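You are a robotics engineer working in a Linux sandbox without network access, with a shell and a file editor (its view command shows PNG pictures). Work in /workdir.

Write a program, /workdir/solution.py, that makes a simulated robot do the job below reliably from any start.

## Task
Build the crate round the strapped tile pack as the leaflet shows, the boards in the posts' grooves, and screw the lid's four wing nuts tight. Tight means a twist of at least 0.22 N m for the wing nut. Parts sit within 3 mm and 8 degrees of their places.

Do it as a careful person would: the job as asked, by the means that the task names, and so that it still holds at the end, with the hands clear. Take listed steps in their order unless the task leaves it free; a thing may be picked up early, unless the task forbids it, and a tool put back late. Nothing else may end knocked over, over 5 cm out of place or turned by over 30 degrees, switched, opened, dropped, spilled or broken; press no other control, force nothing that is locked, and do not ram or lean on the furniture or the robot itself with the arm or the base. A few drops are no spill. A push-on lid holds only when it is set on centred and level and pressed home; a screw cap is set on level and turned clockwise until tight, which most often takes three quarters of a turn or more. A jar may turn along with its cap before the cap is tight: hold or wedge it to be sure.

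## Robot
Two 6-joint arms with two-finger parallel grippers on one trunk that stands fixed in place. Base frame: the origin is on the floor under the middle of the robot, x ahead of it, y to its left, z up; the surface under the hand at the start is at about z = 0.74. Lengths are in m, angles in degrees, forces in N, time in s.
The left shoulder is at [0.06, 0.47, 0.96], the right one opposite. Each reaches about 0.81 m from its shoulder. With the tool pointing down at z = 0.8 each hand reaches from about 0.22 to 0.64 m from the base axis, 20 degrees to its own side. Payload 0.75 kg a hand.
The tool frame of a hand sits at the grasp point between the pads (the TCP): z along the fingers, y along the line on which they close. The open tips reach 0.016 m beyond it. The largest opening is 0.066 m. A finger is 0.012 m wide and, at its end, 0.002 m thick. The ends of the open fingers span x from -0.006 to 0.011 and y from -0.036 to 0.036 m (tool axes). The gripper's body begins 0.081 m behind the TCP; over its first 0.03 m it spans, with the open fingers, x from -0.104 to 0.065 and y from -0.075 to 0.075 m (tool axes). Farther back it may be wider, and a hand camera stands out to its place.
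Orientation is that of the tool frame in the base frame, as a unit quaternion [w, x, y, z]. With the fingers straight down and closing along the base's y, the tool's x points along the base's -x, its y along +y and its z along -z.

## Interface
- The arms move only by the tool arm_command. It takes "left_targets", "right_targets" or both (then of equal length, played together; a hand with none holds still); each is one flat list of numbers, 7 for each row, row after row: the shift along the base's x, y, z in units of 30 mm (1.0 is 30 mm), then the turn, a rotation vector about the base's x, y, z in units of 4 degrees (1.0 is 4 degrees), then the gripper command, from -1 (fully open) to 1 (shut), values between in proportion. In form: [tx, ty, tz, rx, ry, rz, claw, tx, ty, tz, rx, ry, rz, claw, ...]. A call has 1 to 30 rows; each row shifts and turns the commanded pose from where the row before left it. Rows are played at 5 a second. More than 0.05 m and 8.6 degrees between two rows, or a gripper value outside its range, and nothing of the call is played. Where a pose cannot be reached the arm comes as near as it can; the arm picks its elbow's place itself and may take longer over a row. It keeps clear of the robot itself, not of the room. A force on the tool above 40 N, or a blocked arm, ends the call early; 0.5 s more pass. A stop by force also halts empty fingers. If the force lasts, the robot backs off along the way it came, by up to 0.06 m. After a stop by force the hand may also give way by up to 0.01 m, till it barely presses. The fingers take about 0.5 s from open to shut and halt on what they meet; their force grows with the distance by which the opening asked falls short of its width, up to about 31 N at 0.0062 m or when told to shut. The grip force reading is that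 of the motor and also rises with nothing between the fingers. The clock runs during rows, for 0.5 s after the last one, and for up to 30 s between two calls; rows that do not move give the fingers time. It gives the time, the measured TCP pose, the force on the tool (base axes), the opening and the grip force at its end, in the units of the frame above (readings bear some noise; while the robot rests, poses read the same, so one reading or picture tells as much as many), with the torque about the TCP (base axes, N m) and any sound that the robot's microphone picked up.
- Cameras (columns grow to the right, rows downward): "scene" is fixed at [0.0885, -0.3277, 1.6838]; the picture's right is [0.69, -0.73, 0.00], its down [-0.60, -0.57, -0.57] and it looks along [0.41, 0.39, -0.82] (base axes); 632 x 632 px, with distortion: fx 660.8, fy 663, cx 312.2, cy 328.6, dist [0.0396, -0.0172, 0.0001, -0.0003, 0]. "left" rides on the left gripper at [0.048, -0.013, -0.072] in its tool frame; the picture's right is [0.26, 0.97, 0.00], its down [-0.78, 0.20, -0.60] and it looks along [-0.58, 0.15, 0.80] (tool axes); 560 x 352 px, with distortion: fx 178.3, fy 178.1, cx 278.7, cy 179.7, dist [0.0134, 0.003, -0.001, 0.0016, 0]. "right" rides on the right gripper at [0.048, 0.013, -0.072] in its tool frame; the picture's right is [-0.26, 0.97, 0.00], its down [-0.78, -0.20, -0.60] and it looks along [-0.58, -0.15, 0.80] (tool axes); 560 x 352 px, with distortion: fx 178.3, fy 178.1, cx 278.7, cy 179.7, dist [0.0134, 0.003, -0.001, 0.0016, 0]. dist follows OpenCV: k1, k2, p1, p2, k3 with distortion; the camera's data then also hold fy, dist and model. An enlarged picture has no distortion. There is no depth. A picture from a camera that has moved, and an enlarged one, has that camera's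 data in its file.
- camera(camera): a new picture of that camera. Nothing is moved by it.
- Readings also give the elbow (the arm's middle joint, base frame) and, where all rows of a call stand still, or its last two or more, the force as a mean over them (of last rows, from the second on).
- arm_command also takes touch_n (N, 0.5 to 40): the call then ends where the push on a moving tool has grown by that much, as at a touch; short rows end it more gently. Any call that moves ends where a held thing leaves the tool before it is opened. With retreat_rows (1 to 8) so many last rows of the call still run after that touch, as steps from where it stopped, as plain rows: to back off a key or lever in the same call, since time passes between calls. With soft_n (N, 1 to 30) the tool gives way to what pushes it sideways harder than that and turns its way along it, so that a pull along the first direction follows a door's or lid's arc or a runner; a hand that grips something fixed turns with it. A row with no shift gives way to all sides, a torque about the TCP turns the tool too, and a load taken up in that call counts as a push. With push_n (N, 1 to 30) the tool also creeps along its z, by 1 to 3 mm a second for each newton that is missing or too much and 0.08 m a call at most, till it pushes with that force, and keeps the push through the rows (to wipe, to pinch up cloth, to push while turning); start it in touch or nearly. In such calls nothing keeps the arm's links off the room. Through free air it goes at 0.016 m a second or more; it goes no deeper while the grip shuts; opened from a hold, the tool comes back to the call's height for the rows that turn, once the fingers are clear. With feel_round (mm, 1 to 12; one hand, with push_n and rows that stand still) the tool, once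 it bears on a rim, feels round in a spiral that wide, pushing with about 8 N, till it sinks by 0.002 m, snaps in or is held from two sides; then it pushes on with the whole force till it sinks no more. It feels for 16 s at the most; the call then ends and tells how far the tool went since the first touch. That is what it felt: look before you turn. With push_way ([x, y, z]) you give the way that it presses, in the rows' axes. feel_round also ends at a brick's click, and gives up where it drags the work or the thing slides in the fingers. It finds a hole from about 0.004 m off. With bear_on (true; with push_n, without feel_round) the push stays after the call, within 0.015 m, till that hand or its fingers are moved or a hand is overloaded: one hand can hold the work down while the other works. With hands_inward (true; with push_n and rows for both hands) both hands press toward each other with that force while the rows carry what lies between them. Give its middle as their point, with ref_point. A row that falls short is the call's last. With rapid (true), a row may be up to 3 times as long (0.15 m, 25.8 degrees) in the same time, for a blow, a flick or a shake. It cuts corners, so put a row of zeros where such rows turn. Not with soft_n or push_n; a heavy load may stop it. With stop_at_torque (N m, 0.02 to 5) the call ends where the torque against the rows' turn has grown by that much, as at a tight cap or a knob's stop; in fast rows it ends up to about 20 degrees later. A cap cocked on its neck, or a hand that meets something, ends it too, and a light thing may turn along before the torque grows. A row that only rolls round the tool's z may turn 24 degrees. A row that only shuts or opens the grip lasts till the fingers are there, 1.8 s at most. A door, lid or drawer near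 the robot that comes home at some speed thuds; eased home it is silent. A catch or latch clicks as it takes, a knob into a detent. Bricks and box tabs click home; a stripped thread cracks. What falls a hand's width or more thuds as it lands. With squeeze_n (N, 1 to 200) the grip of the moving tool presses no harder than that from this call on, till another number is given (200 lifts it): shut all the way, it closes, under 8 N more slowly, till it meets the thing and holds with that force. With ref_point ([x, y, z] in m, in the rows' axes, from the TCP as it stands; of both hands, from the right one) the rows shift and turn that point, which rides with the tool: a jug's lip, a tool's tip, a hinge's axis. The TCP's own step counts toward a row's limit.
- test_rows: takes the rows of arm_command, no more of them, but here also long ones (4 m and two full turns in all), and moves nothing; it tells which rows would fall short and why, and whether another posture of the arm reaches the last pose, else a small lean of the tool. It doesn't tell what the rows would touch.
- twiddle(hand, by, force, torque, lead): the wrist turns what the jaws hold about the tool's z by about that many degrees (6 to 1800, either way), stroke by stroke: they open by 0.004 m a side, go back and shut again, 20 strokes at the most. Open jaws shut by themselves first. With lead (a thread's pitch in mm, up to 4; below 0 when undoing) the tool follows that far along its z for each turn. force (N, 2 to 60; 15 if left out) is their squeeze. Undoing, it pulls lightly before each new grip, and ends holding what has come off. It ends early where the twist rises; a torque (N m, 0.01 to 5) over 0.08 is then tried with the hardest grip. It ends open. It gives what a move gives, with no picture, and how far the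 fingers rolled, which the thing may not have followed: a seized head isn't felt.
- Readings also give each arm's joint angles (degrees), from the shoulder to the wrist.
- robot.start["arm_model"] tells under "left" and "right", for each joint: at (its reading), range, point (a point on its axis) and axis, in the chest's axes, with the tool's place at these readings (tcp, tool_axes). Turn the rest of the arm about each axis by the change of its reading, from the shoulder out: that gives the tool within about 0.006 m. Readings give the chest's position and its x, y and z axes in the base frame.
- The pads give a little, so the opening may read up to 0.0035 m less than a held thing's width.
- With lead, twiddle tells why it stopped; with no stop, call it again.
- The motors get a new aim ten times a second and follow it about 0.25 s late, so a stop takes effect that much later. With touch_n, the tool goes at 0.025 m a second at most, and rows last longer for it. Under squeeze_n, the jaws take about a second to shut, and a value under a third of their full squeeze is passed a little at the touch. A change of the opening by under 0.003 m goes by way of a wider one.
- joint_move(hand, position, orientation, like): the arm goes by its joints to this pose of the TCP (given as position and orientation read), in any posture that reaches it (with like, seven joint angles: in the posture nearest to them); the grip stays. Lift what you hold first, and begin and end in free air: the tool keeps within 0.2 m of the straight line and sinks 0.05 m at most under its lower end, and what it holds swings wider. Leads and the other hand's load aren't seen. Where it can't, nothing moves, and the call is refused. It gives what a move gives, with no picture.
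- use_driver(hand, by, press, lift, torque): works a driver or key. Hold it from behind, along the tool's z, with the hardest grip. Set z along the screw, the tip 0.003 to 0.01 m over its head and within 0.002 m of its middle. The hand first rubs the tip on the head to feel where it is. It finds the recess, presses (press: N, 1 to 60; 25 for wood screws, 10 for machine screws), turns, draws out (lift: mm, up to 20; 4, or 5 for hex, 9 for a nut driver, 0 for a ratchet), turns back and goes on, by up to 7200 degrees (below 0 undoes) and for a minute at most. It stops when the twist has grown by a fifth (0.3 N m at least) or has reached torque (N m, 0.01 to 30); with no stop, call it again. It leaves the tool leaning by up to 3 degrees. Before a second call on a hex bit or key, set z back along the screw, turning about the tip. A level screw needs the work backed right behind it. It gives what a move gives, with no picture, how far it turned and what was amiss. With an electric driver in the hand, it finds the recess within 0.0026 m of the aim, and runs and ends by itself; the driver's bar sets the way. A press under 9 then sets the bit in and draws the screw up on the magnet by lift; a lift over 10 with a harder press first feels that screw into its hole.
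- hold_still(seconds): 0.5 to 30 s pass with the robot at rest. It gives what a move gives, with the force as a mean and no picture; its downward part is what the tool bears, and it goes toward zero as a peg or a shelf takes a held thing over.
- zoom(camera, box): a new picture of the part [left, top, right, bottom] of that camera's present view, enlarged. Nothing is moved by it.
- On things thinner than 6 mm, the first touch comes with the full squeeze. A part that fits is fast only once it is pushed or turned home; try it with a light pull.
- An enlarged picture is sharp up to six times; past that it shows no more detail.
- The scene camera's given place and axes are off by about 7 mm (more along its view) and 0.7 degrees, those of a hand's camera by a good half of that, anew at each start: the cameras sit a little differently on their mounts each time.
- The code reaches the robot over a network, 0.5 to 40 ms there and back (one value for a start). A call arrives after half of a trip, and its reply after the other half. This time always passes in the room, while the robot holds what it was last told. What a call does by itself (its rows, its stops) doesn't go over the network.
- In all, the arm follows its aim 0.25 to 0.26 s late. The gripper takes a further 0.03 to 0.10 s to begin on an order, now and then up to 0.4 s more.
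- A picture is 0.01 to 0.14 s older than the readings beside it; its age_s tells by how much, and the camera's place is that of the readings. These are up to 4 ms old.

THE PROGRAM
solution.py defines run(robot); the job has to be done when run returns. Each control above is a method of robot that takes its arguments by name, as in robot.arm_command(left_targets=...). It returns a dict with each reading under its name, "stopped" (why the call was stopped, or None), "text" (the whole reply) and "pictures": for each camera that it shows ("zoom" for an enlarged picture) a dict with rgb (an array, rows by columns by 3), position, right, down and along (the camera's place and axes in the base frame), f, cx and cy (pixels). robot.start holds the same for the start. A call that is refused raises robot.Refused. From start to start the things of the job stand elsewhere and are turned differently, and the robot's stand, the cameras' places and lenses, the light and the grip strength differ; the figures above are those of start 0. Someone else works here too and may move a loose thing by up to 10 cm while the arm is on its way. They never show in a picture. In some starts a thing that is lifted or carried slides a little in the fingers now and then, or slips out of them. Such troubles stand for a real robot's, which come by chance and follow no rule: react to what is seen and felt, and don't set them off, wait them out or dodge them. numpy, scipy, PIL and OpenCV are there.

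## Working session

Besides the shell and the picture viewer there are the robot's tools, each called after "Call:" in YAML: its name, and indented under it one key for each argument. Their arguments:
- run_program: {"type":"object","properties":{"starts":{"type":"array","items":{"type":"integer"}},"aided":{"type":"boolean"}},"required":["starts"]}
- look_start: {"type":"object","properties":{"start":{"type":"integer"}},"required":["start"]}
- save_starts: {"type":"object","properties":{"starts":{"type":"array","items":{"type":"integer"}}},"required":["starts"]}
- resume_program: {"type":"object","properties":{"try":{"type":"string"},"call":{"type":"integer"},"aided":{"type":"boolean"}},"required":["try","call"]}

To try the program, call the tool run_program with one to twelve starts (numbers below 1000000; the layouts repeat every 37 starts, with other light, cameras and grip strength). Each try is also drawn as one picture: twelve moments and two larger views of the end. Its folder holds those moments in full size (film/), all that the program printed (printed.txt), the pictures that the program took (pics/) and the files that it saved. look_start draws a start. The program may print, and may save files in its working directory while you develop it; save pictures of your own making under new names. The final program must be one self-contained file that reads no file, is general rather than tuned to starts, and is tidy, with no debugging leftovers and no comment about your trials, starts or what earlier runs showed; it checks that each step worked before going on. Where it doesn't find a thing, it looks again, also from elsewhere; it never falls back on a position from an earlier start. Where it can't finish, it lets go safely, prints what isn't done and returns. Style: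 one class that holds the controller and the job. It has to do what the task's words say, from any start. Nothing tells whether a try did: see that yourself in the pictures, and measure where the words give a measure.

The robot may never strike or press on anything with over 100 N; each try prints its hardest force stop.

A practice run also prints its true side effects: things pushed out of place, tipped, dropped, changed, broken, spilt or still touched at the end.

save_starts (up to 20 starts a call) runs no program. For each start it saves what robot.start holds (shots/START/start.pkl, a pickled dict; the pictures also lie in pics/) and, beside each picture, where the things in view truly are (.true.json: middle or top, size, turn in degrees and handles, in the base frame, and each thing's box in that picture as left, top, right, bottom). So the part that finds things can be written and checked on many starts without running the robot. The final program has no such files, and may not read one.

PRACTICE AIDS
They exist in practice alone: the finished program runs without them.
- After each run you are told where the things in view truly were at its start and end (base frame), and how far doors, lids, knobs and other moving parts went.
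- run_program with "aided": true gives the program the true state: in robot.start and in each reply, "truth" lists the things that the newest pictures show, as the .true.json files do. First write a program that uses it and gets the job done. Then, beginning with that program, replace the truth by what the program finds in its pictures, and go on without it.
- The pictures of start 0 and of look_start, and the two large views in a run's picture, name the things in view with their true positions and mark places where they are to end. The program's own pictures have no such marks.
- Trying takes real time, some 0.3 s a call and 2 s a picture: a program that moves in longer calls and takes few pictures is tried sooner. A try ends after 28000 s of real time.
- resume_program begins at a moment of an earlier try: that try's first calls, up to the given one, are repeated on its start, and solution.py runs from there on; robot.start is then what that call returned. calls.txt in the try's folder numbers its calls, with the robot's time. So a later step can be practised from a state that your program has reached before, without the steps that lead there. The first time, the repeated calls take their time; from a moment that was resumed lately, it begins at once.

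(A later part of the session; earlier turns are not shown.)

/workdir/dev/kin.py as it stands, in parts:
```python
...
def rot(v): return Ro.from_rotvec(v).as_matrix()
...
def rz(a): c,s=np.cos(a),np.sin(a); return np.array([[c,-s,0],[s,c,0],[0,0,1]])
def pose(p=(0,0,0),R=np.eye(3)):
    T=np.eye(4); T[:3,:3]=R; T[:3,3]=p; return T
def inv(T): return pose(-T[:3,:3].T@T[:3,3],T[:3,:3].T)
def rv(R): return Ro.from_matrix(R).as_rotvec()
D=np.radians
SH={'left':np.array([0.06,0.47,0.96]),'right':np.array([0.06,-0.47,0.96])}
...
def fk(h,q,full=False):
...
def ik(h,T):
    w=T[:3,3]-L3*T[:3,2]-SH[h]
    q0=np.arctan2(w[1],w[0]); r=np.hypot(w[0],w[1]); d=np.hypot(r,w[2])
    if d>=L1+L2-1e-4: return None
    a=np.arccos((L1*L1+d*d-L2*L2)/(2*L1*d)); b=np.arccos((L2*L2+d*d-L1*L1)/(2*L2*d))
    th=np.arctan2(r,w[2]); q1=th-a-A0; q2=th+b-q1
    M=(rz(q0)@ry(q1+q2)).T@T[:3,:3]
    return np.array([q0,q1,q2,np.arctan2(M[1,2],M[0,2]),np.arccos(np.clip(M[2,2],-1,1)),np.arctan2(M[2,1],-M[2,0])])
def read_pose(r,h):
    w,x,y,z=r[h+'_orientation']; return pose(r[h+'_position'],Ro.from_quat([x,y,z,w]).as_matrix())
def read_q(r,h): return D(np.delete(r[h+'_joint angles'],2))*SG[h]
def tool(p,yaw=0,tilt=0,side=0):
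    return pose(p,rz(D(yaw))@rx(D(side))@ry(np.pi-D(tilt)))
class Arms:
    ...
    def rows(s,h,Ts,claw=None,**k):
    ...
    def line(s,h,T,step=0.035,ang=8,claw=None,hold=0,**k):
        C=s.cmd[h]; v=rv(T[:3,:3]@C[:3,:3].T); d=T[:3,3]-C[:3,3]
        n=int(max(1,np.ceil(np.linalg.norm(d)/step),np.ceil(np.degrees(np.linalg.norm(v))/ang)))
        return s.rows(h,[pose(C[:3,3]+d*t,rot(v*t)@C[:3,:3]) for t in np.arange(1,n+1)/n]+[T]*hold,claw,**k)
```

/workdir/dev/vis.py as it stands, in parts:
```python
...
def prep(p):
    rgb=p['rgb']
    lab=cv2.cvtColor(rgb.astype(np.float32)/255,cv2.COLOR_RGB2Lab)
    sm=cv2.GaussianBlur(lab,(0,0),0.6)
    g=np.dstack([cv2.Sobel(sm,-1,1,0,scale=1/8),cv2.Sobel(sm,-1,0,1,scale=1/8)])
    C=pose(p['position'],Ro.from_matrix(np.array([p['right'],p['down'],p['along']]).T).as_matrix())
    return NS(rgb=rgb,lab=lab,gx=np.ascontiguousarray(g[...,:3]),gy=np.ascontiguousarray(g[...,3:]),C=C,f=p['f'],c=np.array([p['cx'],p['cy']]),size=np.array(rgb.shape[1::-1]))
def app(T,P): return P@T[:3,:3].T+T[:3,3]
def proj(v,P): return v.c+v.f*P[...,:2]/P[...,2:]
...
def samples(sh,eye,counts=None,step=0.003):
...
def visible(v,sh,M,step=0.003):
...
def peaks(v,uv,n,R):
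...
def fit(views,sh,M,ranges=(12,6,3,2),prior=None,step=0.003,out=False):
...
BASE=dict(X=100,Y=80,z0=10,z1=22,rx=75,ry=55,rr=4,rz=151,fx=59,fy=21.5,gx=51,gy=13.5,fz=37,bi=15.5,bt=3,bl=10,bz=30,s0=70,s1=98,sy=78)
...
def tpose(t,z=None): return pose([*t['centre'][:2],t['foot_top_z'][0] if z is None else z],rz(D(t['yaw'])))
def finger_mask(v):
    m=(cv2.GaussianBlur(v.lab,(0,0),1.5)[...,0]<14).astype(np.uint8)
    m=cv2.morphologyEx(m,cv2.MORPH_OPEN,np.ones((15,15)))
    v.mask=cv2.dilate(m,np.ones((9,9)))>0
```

View /workdir/dev/a.png

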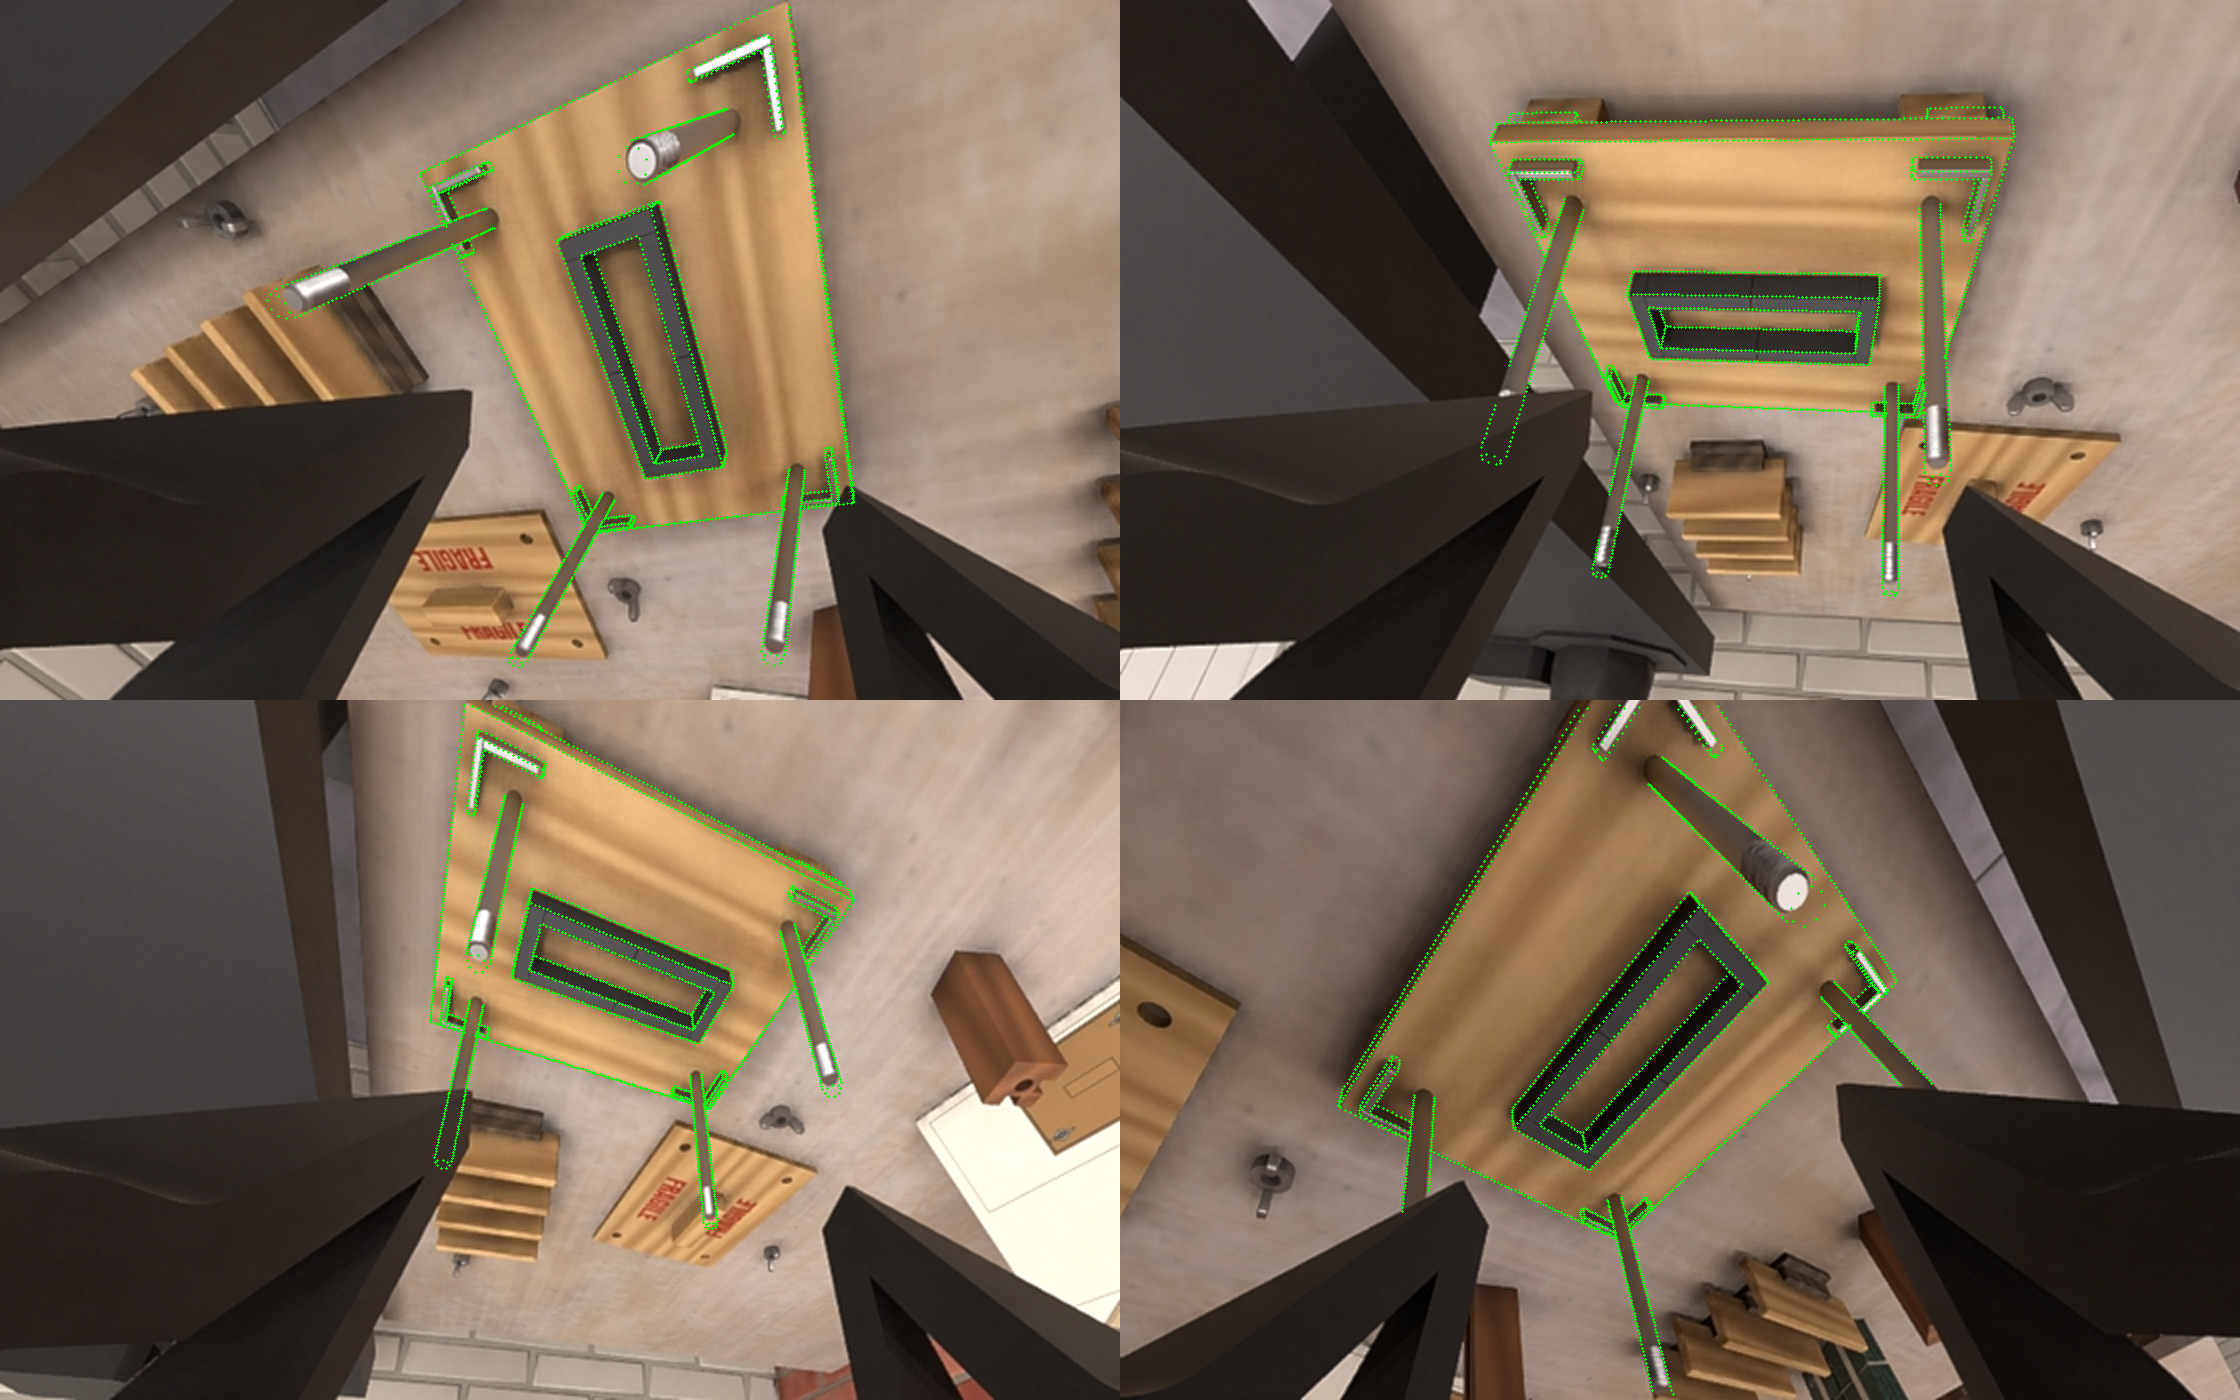

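```bash
cd /workdir/dev; cat >> vis.py <<'E'
def geo_opt(items,maker,g,free,rounds=((6,2.5),(4,1.5),(3,1.0),(2,0.7),(2,0.7)),step=0.003,verbose=True):
    # items: list of [views,M]
    g=dict(g)
    for R,sg in rounds:
        sh=maker(g); shs=[maker({**g,k:g[k]+0.01}) for k in free]
        H=np.eye(len(free))*0.5; b=np.zeros(len(free)); sc=[]
        for it in items:
            views,M=it[:2]
            M,score,info,off,s,pred,_=fit(views,sh,M,(R,2),step=step,out=True); it[1]=M; sc.append(score)
            eye=inv(M)[:3,3]; As=[];ts=[];Ws=[]
            for v in views:
                ok,Pc,uv,n,counts,tags=visible(v,sh,M,step)
                if not ok.any(): continue
                off,s=peaks(v,uv[ok],n[ok],R); w=s*np.exp(-off**2/(2*sg*sg)); tot=w.sum(1)
                G=np.array([((proj(v,app(M,samples(s2,eye,counts)[0]))-uv)*n).sum(1)[ok]/0.01 for s2 in shs]).T
                P,nn=Pc[ok],n[ok]; a=np.c_[nn,-(nn*P[:,:2]).sum(1)/P[:,2]]*v.f/P[:,2:]
                As.append(np.c_[G,a,np.cross(P-M[:3,3],a)]); ts.append((w*off).sum(1)/(tot+1e-9)); Ws.append(tot/(tot+.3))
            A=np.vstack(As); t=np.concatenate(ts); W=np.concatenate(Ws)
            N=A.T@(A*W[:,None]); y=A.T@(W*t); k=len(free); K=N[:k,k:]@np.linalg.inv(N[k:,k:]+np.eye(6)*10)
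            H+=N[:k,:k]-K@N[k:,:k]; b+=y[:k]-K@y[k:]
        d=np.linalg.solve(H,b)
        for k,x in zip(free,d): g[k]+=x
        if verbose: print('%.3f'%np.mean(sc),{k:round(float(g[k]),2) for k in free})
    return g
E
cat > t2.py <<'E'
import pickle
from vis import *
res=pickle.load(open('fits.pkl','rb'))
items=[]
for run,h,T,r,p,M,s in res:
    v=prep(p); finger_mask(v); items.append([[v],M@pose([0,0,-0.004])])
g=dict(BASE); g.update(z0=14,z1=26,fz=41,bz=34,s0=65,s1=95,sy=79.9)
g=geo_opt(items,base_shape,g,[k for k in g if k not in('X','rz')],rounds=((6,2.5),(5,2),(4,1.5),(3,1.0),(2,0.7),(2,0.7),(2,.7)))
pickle.dump((g,[i[1] for i in items]),open('geo.pkl','wb'))
v=prep(dict(pickle.load(open('/workdir/runs/005_start13/data.pkl','rb'))[0][0]))
E
python3 t2.py
```

```text
0.613 {'Y': 79.89, 'z0': 15.53, 'z1': 26.89, 'rx': 75.11, 'ry': 55.12, 'rr': 3.64, 'fx': 58.73, 'fy': 21.13, 'gx': 50.95, 'gy': 13.2, 'fz': 42.6, 'bi': 16.33, 'bt': 1.75, 'bl': 8.93, 'bz': 34.36, 's0': 62.64, 's1': 94.02, 'sy': 79.71}
0.679 {'Y': 79.9, 'z0': 16.25, 'z1': 27.32, 'rx': 75.14, 'ry': 55.15, 'rr': 3.64, 'fx': 58.69, 'fy': 21.03, 'gx': 50.85, 'gy': 13.08, 'fz': 43.21, 'bi': 16.68, 'bt': 1.24, 'bl': 8.32, 'bz': 34.57, 's0': 60.45, 's1': 93.43, 'sy': 79.67}
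0.683 {'Y': 79.93, 'z0': 16.51, 'z1': 27.57, 'rx': 75.16, 'ry': 55.15, 'rr': 3.67, 'fx': 58.65, 'fy': 20.99, 'gx': 50.81, 'gy': 13.08, 'fz': 43.45, 'bi': 16.77, 'bt': 1.23, 'bl': 8.18, 'bz': 34.6, 's0': 59.71, 's1': 93.11, 'sy': 79.68}
0.688 {'Y': 79.95, 'z0': 16.65, 'z1': 27.76, 'rx': 75.15, 'ry': 55.16, 'rr': 3.69, 'fx': 58.6, 'fy': 20.96, 'gx': 50.78, 'gy': 13.11, 'fz': 43.64, 'bi': 16.63, 'bt': 1.58, 'bl': 8.12, 'bz': 34.56, 's0': 59.46, 's1': 92.86, 'sy': 79.63}
0.698 {'Y': 79.96, 'z0': 16.66, 'z1': 27.81, 'rx': 75.15, 'ry': 55.15, 'rr': 3.71, 'fx': 58.55, 'fy': 20.94, 'gx': 50.75, 'gy': 13.13, 'fz': 43.69, 'bi': 16.3, 'bt': 2.03, 'bl': 8.05, 'bz': 34.67, 's0': 59.39, 's1': 92.68, 'sy': 79.66}
0.708 {'Y': 79.97, 'z0': 16.67, 'z1': 27.83, 'rx': 75.17, 'ry': 55.14, 'rr': 3.71, 'fx': 58.54, 'fy': 20.95, 'gx': 50.75, 'gy': 13.13, 'fz': 43.71, 'bi': 16.03, 'bt': 2.35, 'bl': 8.01, 'bz': 34.99, 's0': 59.39, 's1': 92.59, 'sy': 79.67}
0.715 {'Y': 79.97, 'z0': 16.66, 'z1': 27.84, 'rx': 75.18, 'ry': 55.14, 'rr': 3.71, 'fx': 58.53, 'fy': 20.95, 'gx': 50.75, 'gy': 13.13, 'fz': 43.71, 'bi': 15.88, 'bt': 2.53, 'bl': 7.98, 'bz': 35.27, 's0': 59.4, 's1': 92.44, 'sy': 79.67}
```

```bash
cd /workdir/dev; cat > t3.py <<'E'
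import pickle
from vis import *
from scipy.optimize import least_squares
np.set_printoptions(precision=2,suppress=True,linewidth=200)
res=pickle.load(open('fits.pkl','rb')); g,Ms=pickle.load(open('geo.pkl','rb'))
def grav(h,q):
    T,J,el,w=fk(h,q,True); ax=J[3:].T; pt=np.array([SH[h],SH[h],el,w,w,w])
    ms=[(0.8,SH[h]+(el-SH[h])*0.7,2),(0.75,el+(w-el)*0.55,3),(0.75,w+T[:3,:3]@[-0.012,0,0.085],6)]
    tau=np.zeros(6)
    for m,p,n in ms: tau[:n]+=(np.cross(p-pt[:n],[0,0,-9.81*m])*ax[:n]).sum(1)
    return tau
for run in ('005_start8','005_start13'):
  st=pickle.load(open(f'/workdir/runs/{run}/data.pkl','rb'))[3]; B0=tpose(st['truth'][0])
  for h in SH:
    d=[(r,prep(p).C,M,T) for (ru,hh,T,r,p,_,s),M in zip(res,Ms) if ru==run and hh==h]
    X=inv(read_pose(d[0][0],h))@d[0][1]
    qs=np.array([ik(h,C@inv(X)) for r,C,M,T in d]); taus=np.array([grav(h,q) for q in qs])
    dq=np.vstack([np.zeros(6),np.diff(qs,axis=0)])
    for mode in range(4):
        def f(x):
            o=[]
            for q,tau,(r,C,M,T),dd in zip(qs,taus,d,dq):
                qq=q+x[:6]
                if mode>=1: qq=qq+x[15:21]*tau
                if mode>=2: qq=qq+x[21:27]*np.tanh(tau/0.03)
                if mode>=3: qq=qq+x[27:33]*np.sign(dd)
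                E=inv(fk(h,qq)@X@pose(x[6:9],rot(x[9:12])))@(B0@pose([x[12],x[13],0],rz(x[14]))@inv(M))
                o+=list(E[:3,3]*1000)+list(np.degrees(rv(E[:3,:3]))*4)
            return np.r_[o,x[:6]/0.05*.3,x[6:9]/0.004*.3,x[9:12]/0.007*.3,x[12:14]/.0003*.3,x[14]/.005*.3,x[15:]/0.03*.3]
        r=least_squares(f,np.zeros(33),x_scale=0.01); e=r.fun[:6*len(d)].reshape(-1,6); x=r.x
        print(run,h,mode,'rms',np.sqrt((e**2).mean(0))/[1,1,1,4,4,4],'off',np.degrees(x[:6]),'cam',x[6:9]*1000,np.degrees(x[9:12]))
        if mode: print('      comp',np.degrees(x[15:21]),'bl',np.degrees(x[21:27]),'dir',np.degrees(x[27:33]))
    print('cmd-q',np.degrees([ik(h,T)-q for q,(r,C,M,T) in zip(qs,d)])[1:7],np.sign(dq[1:7]),sep='\n') if run=='005_start8' else 0
E
python3 t3.py
```

```text
005_start8 left 0 rms [0.35 0.54 0.33 0.06 0.06 0.05] off [ 1.86 -0.56  0.45 -5.4  -0.54 -0.41] cam [ 3.46 -1.8  -2.55] [-0.19 -0.07 -0.1 ]
005_start8 left 1 rms [0.4  0.45 0.3  0.07 0.05 0.06] off [ 1.87 -0.91  0.54 -5.4  -0.55 -0.38] cam [ 3.51 -1.99 -2.48] [-0.18 -0.06 -0.09]
      comp [ 0.    0.04 -0.01 -0.02  0.08 -1.52] bl [0. 0. 0. 0. 0. 0.] dir [0. 0. 0. 0. 0. 0.]
005_start8 left 2 rms [0.4  0.45 0.3  0.07 0.05 0.07] off [ 1.87 -0.67  0.4  -5.4  -0.55 -0.38] cam [ 3.51 -1.97 -2.49] [-0.18 -0.06 -0.09]
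      comp [ 0.    0.04 -0.   -0.05  0.1  -0.03] bl [ 0.   -0.24  0.14  0.01 -0.01 -0.09] dir [0. 0. 0. 0. 0. 0.]
005_start8 left 3 rms [0.4  0.43 0.31 0.07 0.06 0.07] off [ 1.87 -0.65  0.96 -5.4  -0.58 -0.38] cam [ 3.52 -1.92 -2.57] [-0.17 -0.06 -0.09]
      comp [ 0.    0.03 -0.21 -0.05  0.24 -0.03] bl [ 0.   -0.23  0.34  0.01 -0.02 -0.1 ] dir [ 0.   -0.01 -0.04  0.02 -0.02  0.02]
cmd-q
[[-0.07  1.44 -2.02  0.27  0.96 -0.32]
 [ 0.01  1.48 -2.48  0.27  1.05 -0.17]
 [-0.43  0.29 -0.17 -0.05 -2.04 -0.02]
 [-0.08  1.55 -1.55  0.26  0.74 -0.43]
 [-0.69  0.05 -0.16  1.68 -1.45 -1.59]
 [-0.53  0.66 -0.55  0.91 -0.35 -0.85]]
[[-1.  1. -1.  1.  1. -1.]
 [ 1.  1. -1. -1.  1.  1.]
 [ 1. -1.  1. -1. -1.  1.]
 [-1. -1.  1.  1. -1. -1.]
 [ 1. -1. -1. -1.  1.  1.]
 [-1.  1. -1.  1.  1. -1.]]
005_start8 right 0 rms [0.25 0.38 0.22 0.05 0.04 0.04] off [ 0.28 -0.07  0.1   0.03 -1.36  1.78] cam [-0.38 -3.41 11.65] [-0.17  0.09  0.12]
005_start8 right 1 rms [0.25 0.37 0.23 0.05 0.04 0.04] off [ 0.28 -0.2   0.03  0.03 -1.35  1.77] cam [-0.4  -3.35 11.72] [-0.21  0.11  0.13]
      comp [-0.    0.01  0.03  0.19 -0.03 -0.42] bl [0. 0. 0. 0. 0. 0.] dir [0. 0. 0. 0. 0. 0.]
005_start8 right 2 rms [0.25 0.37 0.23 0.05 0.04 0.03] off [ 0.28 -0.15  0.06  0.04 -1.35  1.77] cam [-0.38 -3.32 11.74] [-0.22  0.12  0.13]
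      comp [-0.    0.01  0.02  0.15 -0.08 -0.  ] bl [ 0.   -0.05  0.02  0.02  0.02 -0.03] dir [0. 0. 0. 0. 0. 0.]
005_start8 right 3 rms [0.25 0.35 0.24 0.05 0.03 0.03] off [ 0.27 -0.11  0.23  0.04 -1.37  1.78] cam [-0.34 -3.37 11.78] [-0.22  0.11  0.13]
      comp [ 0.    0.   -0.04  0.14  0.08  0.01] bl [ 0.   -0.04  0.08  0.02  0.   -0.04] dir [ 0.01  0.   -0.02  0.01  0.01  0.02]
cmd-q
[[ 0.1  -1.29  2.36  0.03 -2.73 -1.62]
 [ 0.03  1.42 -2.12  0.66  1.03  0.04]
 [ 0.47 -0.21  0.34 -0.68 -1.75  0.05]
 [ 0.58 -0.74  1.31 -0.71 -2.44 -0.11]
 [ 0.19  1.26 -2.43 -0.02  1.48 -0.01]
 [-0.16 -0.6  -1.86  0.14  1.01  0.35]]
[[-1.  1. -1.  1.  1. -1.]
 [ 1. -1.  1. -1. -1.  1.]
 [-1. -1. -1.  1.  1. -1.]
 [ 1.  1. -1. -1.  1. -1.]
 [ 1.  1. -1. -1. -1.  1.]
 [-1. -1. -1.  1.  1. -1.]]
005_start13 left 0 rms [0.28 0.5  0.36 0.06 0.05 0.04] off [ 0.94 -0.42  0.22 -2.28 -0.02  0.93] cam [-0.86  0.56 -0.33] [-0.02 -0.25 -0.15]
005_start13 left 1 rms [0.25 0.5  0.35 0.06 0.04 0.04] off [ 0.94 -0.44 -0.2  -2.28 -0.01  0.93] cam [-0.85  0.62 -0.39] [-0.03 -0.26 -0.16]
      comp [ 0.    0.    0.13  0.04 -0.17 -0.91] bl [0. 0. 0. 0. 0. 0.] dir [0. 0. 0. 0. 0. 0.]
005_start13 left 2 rms [0.25 0.5  0.36 0.06 0.04 0.05] off [ 0.94 -0.33 -0.17 -2.28 -0.01  0.94] cam [-0.83  0.6  -0.42] [-0.01 -0.25 -0.16]
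      comp [-0.    0.    0.14  0.07 -0.12 -0.02] bl [-0.   -0.12 -0.06 -0.02 -0.02 -0.06] dir [0. 0. 0. 0. 0. 0.]
005_start13 left 3 rms [0.22 0.35 0.31 0.06 0.04 0.05] off [ 0.95 -0.41 -1.17 -2.29  0.02  0.93] cam [-0.95  0.61 -0.38] [-0.01 -0.23 -0.14]
      comp [ 0.    0.03  0.53  0.1  -0.39 -0.03] bl [-0.   -0.15 -0.42 -0.03 -0.04 -0.08] dir [ 0.01 -0.04  0.08  0.02  0.04  0.02]
005_start13 right 0 rms [0.24 0.38 0.25 0.04 0.04 0.05] off [ 0.68 -0.12  0.3  -1.   -1.67  4.26] cam [ 4.26  0.91 -0.55] [-0.41  0.19  0.2 ]
005_start13 right 1 rms [0.23 0.36 0.26 0.05 0.03 0.05] off [ 0.68 -0.22  0.12 -1.   -1.67  4.27] cam [ 4.25  0.94 -0.53] [-0.43  0.2   0.21]
      comp [ 0.    0.01  0.06  0.1  -0.06 -1.3 ] bl [0. 0. 0. 0. 0. 0.] dir [0. 0. 0. 0. 0. 0.]
005_start13 right 2 rms [0.22 0.36 0.27 0.04 0.03 0.05] off [ 0.68 -0.16  0.08 -1.   -1.67  4.27] cam [ 4.26  0.97 -0.54] [-0.44  0.2   0.21]
      comp [ 0.    0.01  0.07  0.05 -0.02 -0.02] bl [-0.   -0.06  0.03  0.02 -0.   -0.08] dir [0. 0. 0. 0. 0. 0.]
005_start13 right 3 rms [0.22 0.35 0.27 0.04 0.03 0.05] off [ 0.68 -0.18  0.21 -1.   -1.7   4.29] cam [ 4.29  0.98 -0.57] [-0.43  0.2   0.2 ]
      comp [-0.    0.01  0.03  0.03  0.1  -0.  ] bl [-0.   -0.07  0.08  0.02 -0.03 -0.08] dir [ 0.01 -0.01 -0.02  0.02  0.    0.04]
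```

```bash
cd /workdir; cat > solution.py <<'E'
import sys,pickle,time; sys.path.insert(0,'/workdir/dev')
from kin import *
def run(robot):
    A=Arms(robot); rng=np.random.default_rng(0); out=[]
    h='left'; A.line('right',tool([0.25,-0.60,1.1],-20))
    for P in [tool([0.35,0.45,1.0],0,0),tool([0.50,0.12,1.0],-40,10),tool([0.50,-0.03,1.0],-10,45)]:
        A.line(h,P,hold=2); q0=ik(h,P); print(np.degrees(q0))
        amp=D(np.array([1.5,2.5,4,3,4,2]))
        seq=list(np.arange(1,7)/6)+list(1-np.arange(1,13)/6)+list(-1+np.arange(1,13)/6)
        for s in seq:
            q=q0+amp*s*[1,-1,1,1,-1,1]; r=A.rows(h,[fk(h,q)]); out.append((q,1,A.r))
        for i in range(8):
            r=A.rows(h,[fk(h,q)]); out.append((q,1,A.r))
        for i in range(40):
            qn=q0+amp*rng.uniform(-1,1,6)*0.8; n=rng.choice([2,3,6]); hold=rng.choice([0,0,3])
            r=A.rows(h,[fk(h,q+(qn-q)*t) for t in np.arange(1,n+1)/n]+[fk(h,qn)]*hold); q=qn; out.append((q,n+hold,A.r))
    out=[(q,n,{k:v for k,v in r.items() if k!='pictures'}) for q,n,r in out]
    pickle.dump(out,open('data.pkl','wb'))
E
```

```text
(no output)
```

Call:
run_program:
  starts: [8,13,16,29]

```text
start 8: the program ran to its end; ended at 276 s after 238 calls; force stops 0; side effects: none; picture: runs/006_start8/film.png
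truly, at the start (base frame, m): crate base middle [0.4, 0.048, 0.815], turned 176.0 degrees; strapped tile pack middle [0.423, 0.412, 0.79], turned 28.0 degrees; grooved post middle [0.27, 0.51, 0.792], turned -73.0 degrees; grooved post middle [0.353, 0.282, 0.792], turned -101.0 degrees; grooved post middle [0.591, 0.091, 0.792], turned -68.0 degrees; grooved post middle [0.559, 0.397, 0.792], turned 172.0 degrees; long side board middle [0.486, 0.269, 0.774], turned -109.0 degrees; long side board middle [0.523, 0.256, 0.774], turned -109.0 degrees; long side board middle [0.561, 0.243, 0.774], turned -109.0 degrees; long side board middle [0.599, 0.23, 0.774], turned -109.0 degrees; short side board middle [0.311, -0.256, 0.774], turned 10.0 degrees; short side board middle [0.304, -0.217, 0.774], turned 10.0 degrees; short side board middle [0.297, -0.178, 0.774], turned 10.0 degrees; short side board middle [0.29, -0.138, 0.774], turned 10.0 degrees; crate lid middle [0.458, -0.175, 0.756], turned -93.0 degrees; wing nut middle [0.381, -0.353, 0.75], turned -72.0 degrees
truly, at the end (base frame, m): crate base middle [0.4, 0.048, 0.815], turned 176.0 degrees; strapped tile pack middle [0.423, 0.412, 0.79], turned 28.0 degrees; grooved post middle [0.27, 0.51, 0.792], turned -73.0 degrees; grooved post middle [0.353, 0.282, 0.792], turned -101.0 degrees; grooved post middle [0.591, 0.091, 0.792], turned -68.0 degrees; grooved post middle [0.559, 0.397, 0.792], turned 172.0 degrees; long side board middle [0.486, 0.269, 0.774], turned -109.0 degrees; long side board middle [0.523, 0.256, 0.774], turned -109.0 degrees; long side board middle [0.561, 0.243, 0.774], turned -109.0 degrees; long side board middle [0.599, 0.23, 0.774], turned -109.0 degrees; short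 side board middle [0.311, -0.256, 0.774], turned 10.0 degrees; short side board middle [0.304, -0.217, 0.774], turned 10.0 degrees; short side board middle [0.297, -0.178, 0.774], turned 10.0 degrees; short side board middle [0.29, -0.138, 0.774], turned 10.0 degrees; crate lid middle [0.458, -0.175, 0.756], turned -93.0 degrees; wing nut middle [0.381, -0.353, 0.75], turned -72.0 degrees
[-3.94518623e+00 -1.15885688e+01  1.14325780e+02  4.94944079e-16
  7.72627886e+01 -3.94518623e+00]
[-38.40211051  37.41207072  45.9724895   -0.27791937  86.61928959
   1.59001537]
[-57.66983054  48.40674376  36.50722596  35.00090938  65.6942268
 -53.89943939]

start 13: the program ran to its end; ended at 275 s after 238 calls; force stops 0; side effects: none; picture: runs/006_start13/film.png
truly, at the start (base frame, m): crate base middle [0.329, 0.063, 0.815], turned -2.0 degrees; strapped tile pack middle [0.473, 0.458, 0.79], turned 27.0 degrees; grooved post middle [0.271, 0.513, 0.792], turned 171.0 degrees; grooved post middle [0.544, 0.117, 0.792], turned -75.0 degrees; grooved post middle [0.603, 0.518, 0.792], turned -11.0 degrees; grooved post middle [0.337, 0.328, 0.792], turned 61.0 degrees; long side board middle [0.416, 0.316, 0.774], turned -89.0 degrees; long side board middle [0.456, 0.317, 0.774], turned -89.0 degrees; long side board middle [0.496, 0.318, 0.774], turned -89.0 degrees; long side board middle [0.536, 0.319, 0.774], turned -89.0 degrees; short side board middle [0.291, -0.231, 0.774], turned 4.0 degrees; short side board middle [0.288, -0.191, 0.774], turned 4.0 degrees; short side board middle [0.286, -0.151, 0.774], turned 4.0 degrees; short side board middle [0.283, -0.111, 0.774], turned 4.0 degrees; crate lid middle [0.482, -0.165, 0.756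], turned -95.0 degrees; wing nut middle [0.602, -0.218, 0.75], turned -70.0 degrees
truly, at the end (base frame, m): crate base middle [0.329, 0.063, 0.815], turned -2.0 degrees; strapped tile pack middle [0.473, 0.458, 0.79], turned 27.0 degrees; grooved post middle [0.271, 0.513, 0.792], turned 171.0 degrees; grooved post middle [0.544, 0.117, 0.792], turned -75.0 degrees; grooved post middle [0.603, 0.518, 0.792], turned -11.0 degrees; grooved post middle [0.337, 0.328, 0.792], turned 61.0 degrees; long side board middle [0.416, 0.316, 0.774], turned -89.0 degrees; long side board middle [0.456, 0.317, 0.774], turned -89.0 degrees; long side board middle [0.496, 0.318, 0.774], turned -89.0 degrees; long side board middle [0.536, 0.319, 0.774], turned -89.0 degrees; short side board middle [0.291, -0.231, 0.774], turned 4.0 degrees; short side board middle [0.288, -0.191, 0.774], turned 4.0 degrees; short side board middle [0.286, -0.151, 0.774], turned 4.0 degrees; short side board middle [0.283, -0.111, 0.774], turned 4.0 degrees; crate lid middle [0.482, -0.165, 0.756], turned -95.0 degrees; wing nut middle [0.602, -0.218, 0.75], turned -70.0 degrees
[-3.94518623e+00 -1.15885688e+01  1.14325780e+02  4.94944079e-16
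  7.72627886e+01 -3.94518623e+00]
[-38.40211051  37.41207072  45.9724895   -0.27791937  86.61928959
   1.59001537]
[-57.66983054  48.40674376  36.50722596  35.00090938  65.6942268
 -53.89943939]

start 16: the program ran to its end; ended at 275 s after 238 calls; force stops 0; side effects: none; picture: runs/006_start16/film.png
truly, at the start (base frame, m): crate base middle [0.416, 0.108, 0.815], turned -3.0 degrees; strapped tile pack middle [0.458, 0.456, 0.79], turned 27.0 degrees; grooved post middle [0.333, 0.253, 0.792], turned 105.0 degrees; grooved post middle [0.479, 0.565, 0.792], turned -137.0 degrees; grooved post middle [0.288, 0.319, 0.792], turned 15.0 degrees; grooved post middle [0.29, 0.472, 0.792], turned 100.0 degrees; long side board middle [0.438, 0.312, 0.774], turned -106.0 degrees; long side board middle [0.477, 0.301, 0.774], turned -106.0 degrees; long side board middle [0.515, 0.29, 0.774], turned -106.0 degrees; long side board middle [0.554, 0.279, 0.774], turned -106.0 degrees; short side board middle [0.285, -0.195, 0.774], turned 0.0 degrees; short side board middle [0.285, -0.155, 0.774], turned 0.0 degrees; short side board middle [0.285, -0.115, 0.774], turned 0.0 degrees; short side board middle [0.285, -0.075, 0.774], turned 0.0 degrees; crate lid middle [0.486, -0.115, 0.756], turned 178.0 degrees; wing nut middle [0.264, 0.108, 0.75], turned 20.0 degrees
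truly, at the end (base frame, m): crate base middle [0.416, 0.108, 0.815], turned -3.0 degrees; strapped tile pack middle [0.458, 0.456, 0.79], turned 27.0 degrees; grooved post middle [0.333, 0.253, 0.792], turned 105.0 degrees; grooved post middle [0.479, 0.565, 0.792], turned -137.0 degrees; grooved post middle [0.288, 0.319, 0.792], turned 15.0 degrees; grooved post middle [0.29, 0.472, 0.792], turned 100.0 degrees; long side board middle [0.438, 0.312, 0.774], turned -106.0 degrees; long side board middle [0.477, 0.301, 0.774], turned -106.0 degrees; long side board middle [0.515, 0.29, 0.774], turned -106.0 degrees; long side board middle [0.554, 0.279, 0.774], turned -106.0 degrees; short side board middle [0.285, -0.195, 0.774], turned 0.0 degrees; short side board middle [0.285, -0.155, 0.774], turned 0.0 degrees; short side board middle [0.285, -0.115, 0.774], turned 0.0 degrees; short side board middle [0.285, -0.075, 0.774], turned 0.0 degrees; crate lid middle [0.486, -0.115, 0.756], turned 178.0 degrees; wing nut middle [0.264, 0.108, 0.75], turned 20.0 degrees
[-3.94518623e+00 -1.15885688e+01  1.14325780e+02  4.94944079e-16
  7.72627886e+01 -3.94518623e+00]
[-38.40211051  37.41207072  45.9724895   -0.27791937  86.61928959
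   1.59001537]
[-57.66983054  48.40674376  36.50722596  35.00090938  65.6942268
 -53.89943939]

start 29: the program ran to its end; ended at 273 s after 238 calls; force stops 0; side effects: none; picture: runs/006_start29/film.png
truly, at the start (base frame, m): crate base middle [0.328, -0.117, 0.815], turned 73.0 degrees; strapped tile pack middle [0.459, 0.303, 0.79], turned 8.0 degrees; grooved post middle [0.354, 0.328, 0.792], turned 0.0 degrees; grooved post middle [0.223, 0.165, 0.792], turned -106.0 degrees; grooved post middle [0.383, 0.25, 0.792], turned -169.0 degrees; grooved post middle [0.476, -0.002, 0.792], turned -156.0 degrees; long side board middle [0.299, 0.107, 0.774], turned -81.0 degrees; long side board middle [0.339, 0.113, 0.774], turned -81.0 degrees; long side board middle [0.378, 0.119, 0.774], turned -81.0 degrees; long side board middle [0.418, 0.126, 0.774], turned -81.0 degrees; short side board middle [0.395, -0.408, 0.774], turned 19.0 degrees; short side board middle [0.382, -0.37, 0.774], turned 19.0 degrees; short side board middle [0.369, -0.332, 0.774], turned 19.0 degrees; short side board middle [0.356, -0.294, 0.774], turned 19.0 degrees; crate lid middle [0.576, -0.496, 0.756], turned 88.0 degrees; wing nut middle [0.595, -0.256, 0.75], turned 103.0 degrees
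truly, at the end (base frame, m): crate base middle [0.328, -0.117, 0.815], turned 73.0 degrees; strapped tile pack middle [0.459, 0.303, 0.79], turned 8.0 degrees; grooved post middle [0.354, 0.328, 0.792], turned 0.0 degrees; grooved post middle [0.223, 0.165, 0.792], turned -106.0 degrees; grooved post middle [0.383, 0.25, 0.792], turned -169.0 degrees; grooved post middle [0.476, -0.002, 0.792], turned -156.0 degrees; long side board middle [0.299, 0.107, 0.774], turned -81.0 degrees; long side board middle [0.339, 0.113, 0.774], turned -81.0 degrees; long side board middle [0.378, 0.119, 0.774], turned -81.0 degrees; long side board middle [0.418, 0.126, 0.774], turned -81.0 degrees; short side board middle [0.395, -0.408, 0.774], turned 19.0 degrees; short side board middle [0.382, -0.37, 0.774], turned 19.0 degrees; short side board middle [0.369, -0.332, 0.774], turned 19.0 degrees; short side board middle [0.356, -0.294, 0.774], turned 19.0 degrees; crate lid middle [0.576, -0.496, 0.756], turned 88.0 degrees; wing nut middle [0.595, -0.256, 0.75], turned 103.0 degrees
[-3.94518623e+00 -1.15885688e+01  1.14325780e+02  4.94944079e-16
  7.72627886e+01 -3.94518623e+00]
[-38.40211051  37.41207072  45.9724895   -0.27791937  86.61928959
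   1.59001537]
[-57.66983054  48.40674376  36.50722596  35.00090938  65.6942268
 -53.89943939]
```

```bash
cd /workdir/dev; ls -l --time-style=full-iso ../runs/006_*/{solution.py,data.pkl} | awk '{print $7,$9}'; python3 -c "import matplotlib" ; cat >> kin.py <<'E'
def est_q(r,h):
    q=read_q(r,h); q0=q.copy(); Tm=read_pose(r,h)
    T,J,el,w=fk(h,q,True)
    Je=np.zeros((3,6)); Je[:,0]=np.cross(J[3:,0],el-SH[h]); Je[:,1]=np.cross(J[3:,1],el-SH[h])
    A=np.vstack([J[:3]/0.00007,J[3:]/0.0007,np.eye(6)/0.0007,Je/0.0003])
    b=np.r_[(Tm[:3,3]-T[:3,3])/0.00007,rv(Tm[:3,:3]@T[:3,:3].T)/0.0007,np.zeros(6),np.zeros(3)]
    return q+np.linalg.lstsq(A,b,rcond=None)[0]
E
cat > t4.py <<'E'
import pickle
from kin import *
np.set_printoptions(precision=2,suppress=True,linewidth=220)
for s in (8,29):
  out=pickle.load(open(f'../runs/006_start{s}/data.pkl','rb'))
  for p in range(3):
    d=out[p*78:(p+1)*78]
    e=np.degrees([q-est_q(r,'left') for q,n,r in d]); qa=np.degrees([est_q(r,'left') for q,n,r in d])
    print('start',s,'posture',p)
    if s==8 and p==1:
        for i in range(38): print(i,e[i],qa[i]-qa[0],d[i][2]['left_contact_force'],d[i][2]['left_ft_torque'])
    else:
        for i in (5,17,29,30,37): print(i,e[i])
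E
python3 t4.py
```

```text
03:20:22.101126385 ../runs/006_start13/data.pkl
03:17:07.030644737 ../runs/006_start13/solution.py
03:20:18.608135288 ../runs/006_start16/data.pkl
03:17:06.863450977 ../runs/006_start16/solution.py
03:20:25.375206605 ../runs/006_start29/data.pkl
03:17:08.347788478 ../runs/006_start29/solution.py
03:20:20.997453016 ../runs/006_start8/data.pkl
03:17:08.974028211 ../runs/006_start8/solution.py
start 8 posture 0
5 [-0.8  -0.8   1.08  1.19 -1.36 -1.12]
17 [-0.78  0.72 -0.    0.49 -0.72 -0.72]
29 [-0.76 -0.68  0.92  1.31 -1.21 -1.33]
30 [-0.86 -0.66  0.88  1.31 -1.19 -1.43]
37 [-0.86 -0.55  0.71  1.26 -1.14 -1.42]
start 8 posture 1
0 [-0.32 -0.52  0.62  1.22 -0.9  -0.37] [0. 0. 0. 0. 0. 0.] [7.4, -6.1, 5.7] [0.05, 0.3, 0.01]
1 [-0.33 -0.92  0.26  1.42 -0.56 -0.33] [ 0.26 -0.02  1.02  0.3  -1.01  0.29] [15.5, -12.9, 6.8] [0.17, 0.31, 0.03]
2 [-0.3  -1.33  0.89  1.23 -1.17 -0.26] [ 0.48 -0.02  1.06  0.99 -1.06  0.55] [11.5, -9.2, 5.1] [0.14, 0.29, 0.04]
3 [-0.27 -1.69  0.83  1.25 -1.12 -0.18] [ 0.7  -0.08  1.79  1.47 -1.78  0.81] [17.0, -14.4, 6.3] [0.13, 0.36, 0.0]
4 [-0.34 -2.05  1.12  1.45 -1.32 -0.61] [ 1.01 -0.14  2.17  1.77 -2.25  1.57] [21.9, -16.9, 6.6] [0.17, 0.37, 0.02]
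5 [-0.28 -2.28  0.78  1.33 -0.95 -0.51] [ 1.2  -0.33  3.17  2.39 -3.29  1.81] [24.0, -18.6, 5.7] [0.15, 0.37, 0.04]
6 [-0.41 -1.8  -0.01  0.84 -0.29 -0.74] [ 1.09 -0.39  3.29  2.38 -3.28  1.7 ] [4.7, -3.8, -4.4] [-0.1, -0.34, -0.03]
7 [-0.49 -1.38 -0.59  0.87 -0.14 -0.84] [ 0.92 -0.39  3.2   1.85 -2.76  1.47] [-5.8, 5.2, -8.7] [-0.13, -0.38, -0.03]
8 [-0.5  -0.98 -0.38  0.8  -0.36 -0.41] [ 0.68 -0.37  2.33  1.42 -1.87  0.7 ] [-12.3, 10.4, -8.2] [-0.12, -0.35, -0.05]
9 [-0.5  -0.6  -0.26  0.9  -0.47 -0.51] [ 0.43 -0.34  1.55  0.82 -1.1   0.48] [-16.4, 12.9, -9.4] [-0.15, -0.36, -0.01]
10 [-0.56 -0.21 -0.08  0.83 -0.66 -0.59] [ 0.23 -0.31  0.69  0.39 -0.24  0.22] [-20.2, 17.2, -9.9] [-0.08, -0.37, -0.03]
11 [-0.49  0.21 -0.53  0.74 -0.24 -0.51] [-0.08 -0.31  0.48 -0.02  0.01 -0.2 ] [-20.8, 16.3, -9.2] [-0.1, -0.37, -0.03]
12 [-0.64  0.05  0.01  0.86 -0.7  -0.59] [-0.19  0.26 -0.73 -0.64  1.13 -0.44] [-23.3, 19.4, -10.3] [-0.14, -0.34, 0.01]
13 [-0.6   0.16 -0.15  0.93 -0.55 -0.56] [-0.48  0.57 -1.24 -1.21  1.65 -0.81] [-22.3, 19.1, -9.8] [-0.13, -0.33, 0.0]
14 [-0.46  0.53 -0.76  0.63  0.03 -0.5 ] [-0.86  0.61 -1.29 -1.41  1.74 -1.2 ] [-17.0, 13.2, -5.2] [-0.09, -0.26, -0.04]
15 [-0.48  0.14 -0.22  0.73 -0.48 -0.41] [-1.09  1.42 -2.5  -2.01  2.91 -1.63] [-22.6, 20.3, -10.7] [-0.13, -0.36, -0.02]
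16 [-0.54  0.48 -0.76  0.75 -0.11 -0.47] [-1.28  1.5  -2.63 -2.53  3.21 -1.9 ] [-23.7, 19.5, -9.8] [-0.15, -0.38, 0.02]
17 [-0.55  0.61 -0.93  0.81  0.13 -0.4 ] [-1.52  1.79 -3.12 -3.09  3.64 -2.3 ] [-15.6, 13.7, -6.1] [-0.03, -0.24, -0.03]
18 [-0.37  0.07  0.01  1.31 -0.73  0.03] [-1.45  1.9  -3.4  -3.09  3.83 -2.4 ] [-23.7, 20.3, -10.2] [-0.29, -0.21, 0.05]
19 [-0.18 -0.31  0.58  0.92 -1.11 -0.14] [-1.39  1.87 -3.3  -2.19  3.54 -1.89] [1.9, -1.9, 4.6] [0.2, 0.35, -0.04]
20 [-0.2  -0.72  0.38  1.23 -0.69 -0.17] [-1.13  1.86 -2.43 -2.01  2.45 -1.53] [14.5, -12.3, 8.8] [0.15, 0.38, 0.0]
21 [-0.21 -1.08  0.75  1.08 -1.   -0.27] [-0.86  1.81 -2.14 -1.36  2.1  -1.1 ] [16.5, -14.5, 7.8] [0.18, 0.34, -0.01]
22 [-0.21 -1.47  0.25  1.03 -0.48 -0.24] [-0.62  1.78 -0.97 -0.81  0.91 -0.8 ] [11.5, -10.4, 2.0] [-0.11, 0.02, 0.02]
23 [-0.22 -1.88  0.89  1.13 -1.24 -0.07] [-0.35  1.77 -0.94 -0.4   1.01 -0.63] [11.7, -10.0, 2.5] [0.04, 0.23, 0.01]
24 [-0.19 -2.24  0.56  1.01 -0.78 -0.07] [-0.14  1.72  0.06  0.21 -0.12 -0.3 ] [26.7, -21.2, 7.5] [0.11, 0.32, -0.05]
25 [-0.25 -1.82 -0.16  1.06 -0.3  -0.01] [ 0.18  0.88  1.45  0.66 -1.27 -0.02] [25.1, -19.8, 6.4] [0.13, 0.34, -0.01]
26 [-0.23 -2.22  0.51  1.06 -0.95 -0.48] [ 0.4   0.86  1.44  1.16 -1.28  0.78] [18.1, -15.1, 3.0] [0.15, 0.35, 0.03]
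27 [-0.24 -2.16  0.44  1.21 -0.81 -0.34] [ 0.67  0.39  2.18  1.51 -2.09  0.97] [26.5, -21.1, 7.1] [0.17, 0.37, 0.04]
28 [-0.22 -2.53  1.04  1.2  -1.42 -0.33] [ 0.9   0.34  2.24  2.02 -2.15  1.29] [23.2, -18.3, 5.3] [0.2, 0.35, 0.02]
29 [-0.29 -2.28  0.81  1.35 -1.14 -0.18] [ 1.21 -0.33  3.14  2.37 -3.09  1.48] [26.7, -20.0, 6.0] [0.11, 0.35, 0.01]
30 [-0.28 -2.27  0.8   1.31 -1.17 -0.23] [ 1.2  -0.33  3.15  2.41 -3.07  1.53] [25.7, -19.0, 7.1] [0.14, 0.36, 0.07]
31 [-0.28 -2.25  0.76  1.31 -1.15 -0.24] [ 1.21 -0.36  3.19  2.41 -3.08  1.53] [25.2, -18.4, 6.1] [0.15, 0.33, 0.02]
32 [-0.29 -2.2   0.68  1.31 -1.09 -0.24] [ 1.22 -0.41  3.27  2.41 -3.15  1.54] [23.5, -18.3, 5.2] [0.1, 0.34, 0.03]
33 [-0.3  -2.18  0.68  1.31 -1.1  -0.24] [ 1.22 -0.42  3.27  2.41 -3.14  1.54] [23.0, -17.9, 4.8] [0.09, 0.29, 0.04]
34 [-0.3  -2.17  0.67  1.31 -1.12 -0.24] [ 1.23 -0.44  3.28  2.42 -3.12  1.54] [21.7, -17.4, 4.2] [0.11, 0.3, 0.04]
35 [-0.3  -2.11  0.57  1.31 -1.08 -0.24] [ 1.23 -0.5   3.38  2.42 -3.16  1.54] [20.3, -16.2, 4.3] [0.1, 0.32, 0.05]
36 [-0.31 -2.1   0.57  1.3  -1.09 -0.25] [ 1.23 -0.51  3.38  2.42 -3.15  1.54] [19.4, -15.3, 4.3] [0.09, 0.25, 0.02]
37 [-0.31 -2.09  0.58  1.3  -1.09 -0.25] [ 1.23 -0.51  3.37  2.42 -3.14  1.54] [19.2, -14.2, 4.2] [0.09, 0.26, 0.02]
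start 8 posture 2
5 [-0.03 -1.56 -1.17  0.68  0.79 -0.18]
17 [-0.25  1.21 -2.79  0.13  1.51 -0.28]
29 [ 0.   -1.68 -1.35  0.84  0.71 -0.14]
30 [-0.02 -1.65 -1.34  0.85  0.7  -0.15]
37 [-0.06 -1.5  -1.34  0.79  0.77 -0.18]
start 29 posture 0
5 [-0.9  -0.74  1.46  1.36 -1.76 -1.3 ]
17 [-0.89  1.2  -0.03  0.63 -0.64 -0.83]
29 [-0.67 -0.36  0.86  1.34 -1.33 -1.35]
30 [-0.67 -0.32  0.75  1.19 -1.32 -1.33]
37 [-0.73 -0.23  0.69  1.19 -1.3  -1.36]
start 29 posture 1
5 [-0.32 -2.08  1.02  1.53 -1.25 -0.49]
17 [-0.55  0.18  0.13  0.94 -0.65 -0.48]
29 [-0.17 -2.09  0.79  1.23 -1.15 -0.35]
30 [-0.21 -2.05  0.7   1.2  -1.04 -0.37]
37 [-0.23 -1.88  0.57  1.16 -1.   -0.43]
start 29 posture 2
5 [ 0.05 -0.79 -1.68  0.57  0.92  0.01]
17 [-0.18  1.02 -2.07  0.05  1.31 -0.18]
29 [-0.04 -1.54 -1.21  0.77  0.8  -0.3 ]
30 [-0.05 -1.5  -1.27  0.77  0.82 -0.3 ]
37 [-0.07 -1.36 -1.38  0.72  0.85 -0.35]Traceback (most recent call last):
  File "<string>", line 1, in <module>
    import matplotlib
ModuleNotFoundError: No module named 'matplotlib'
```

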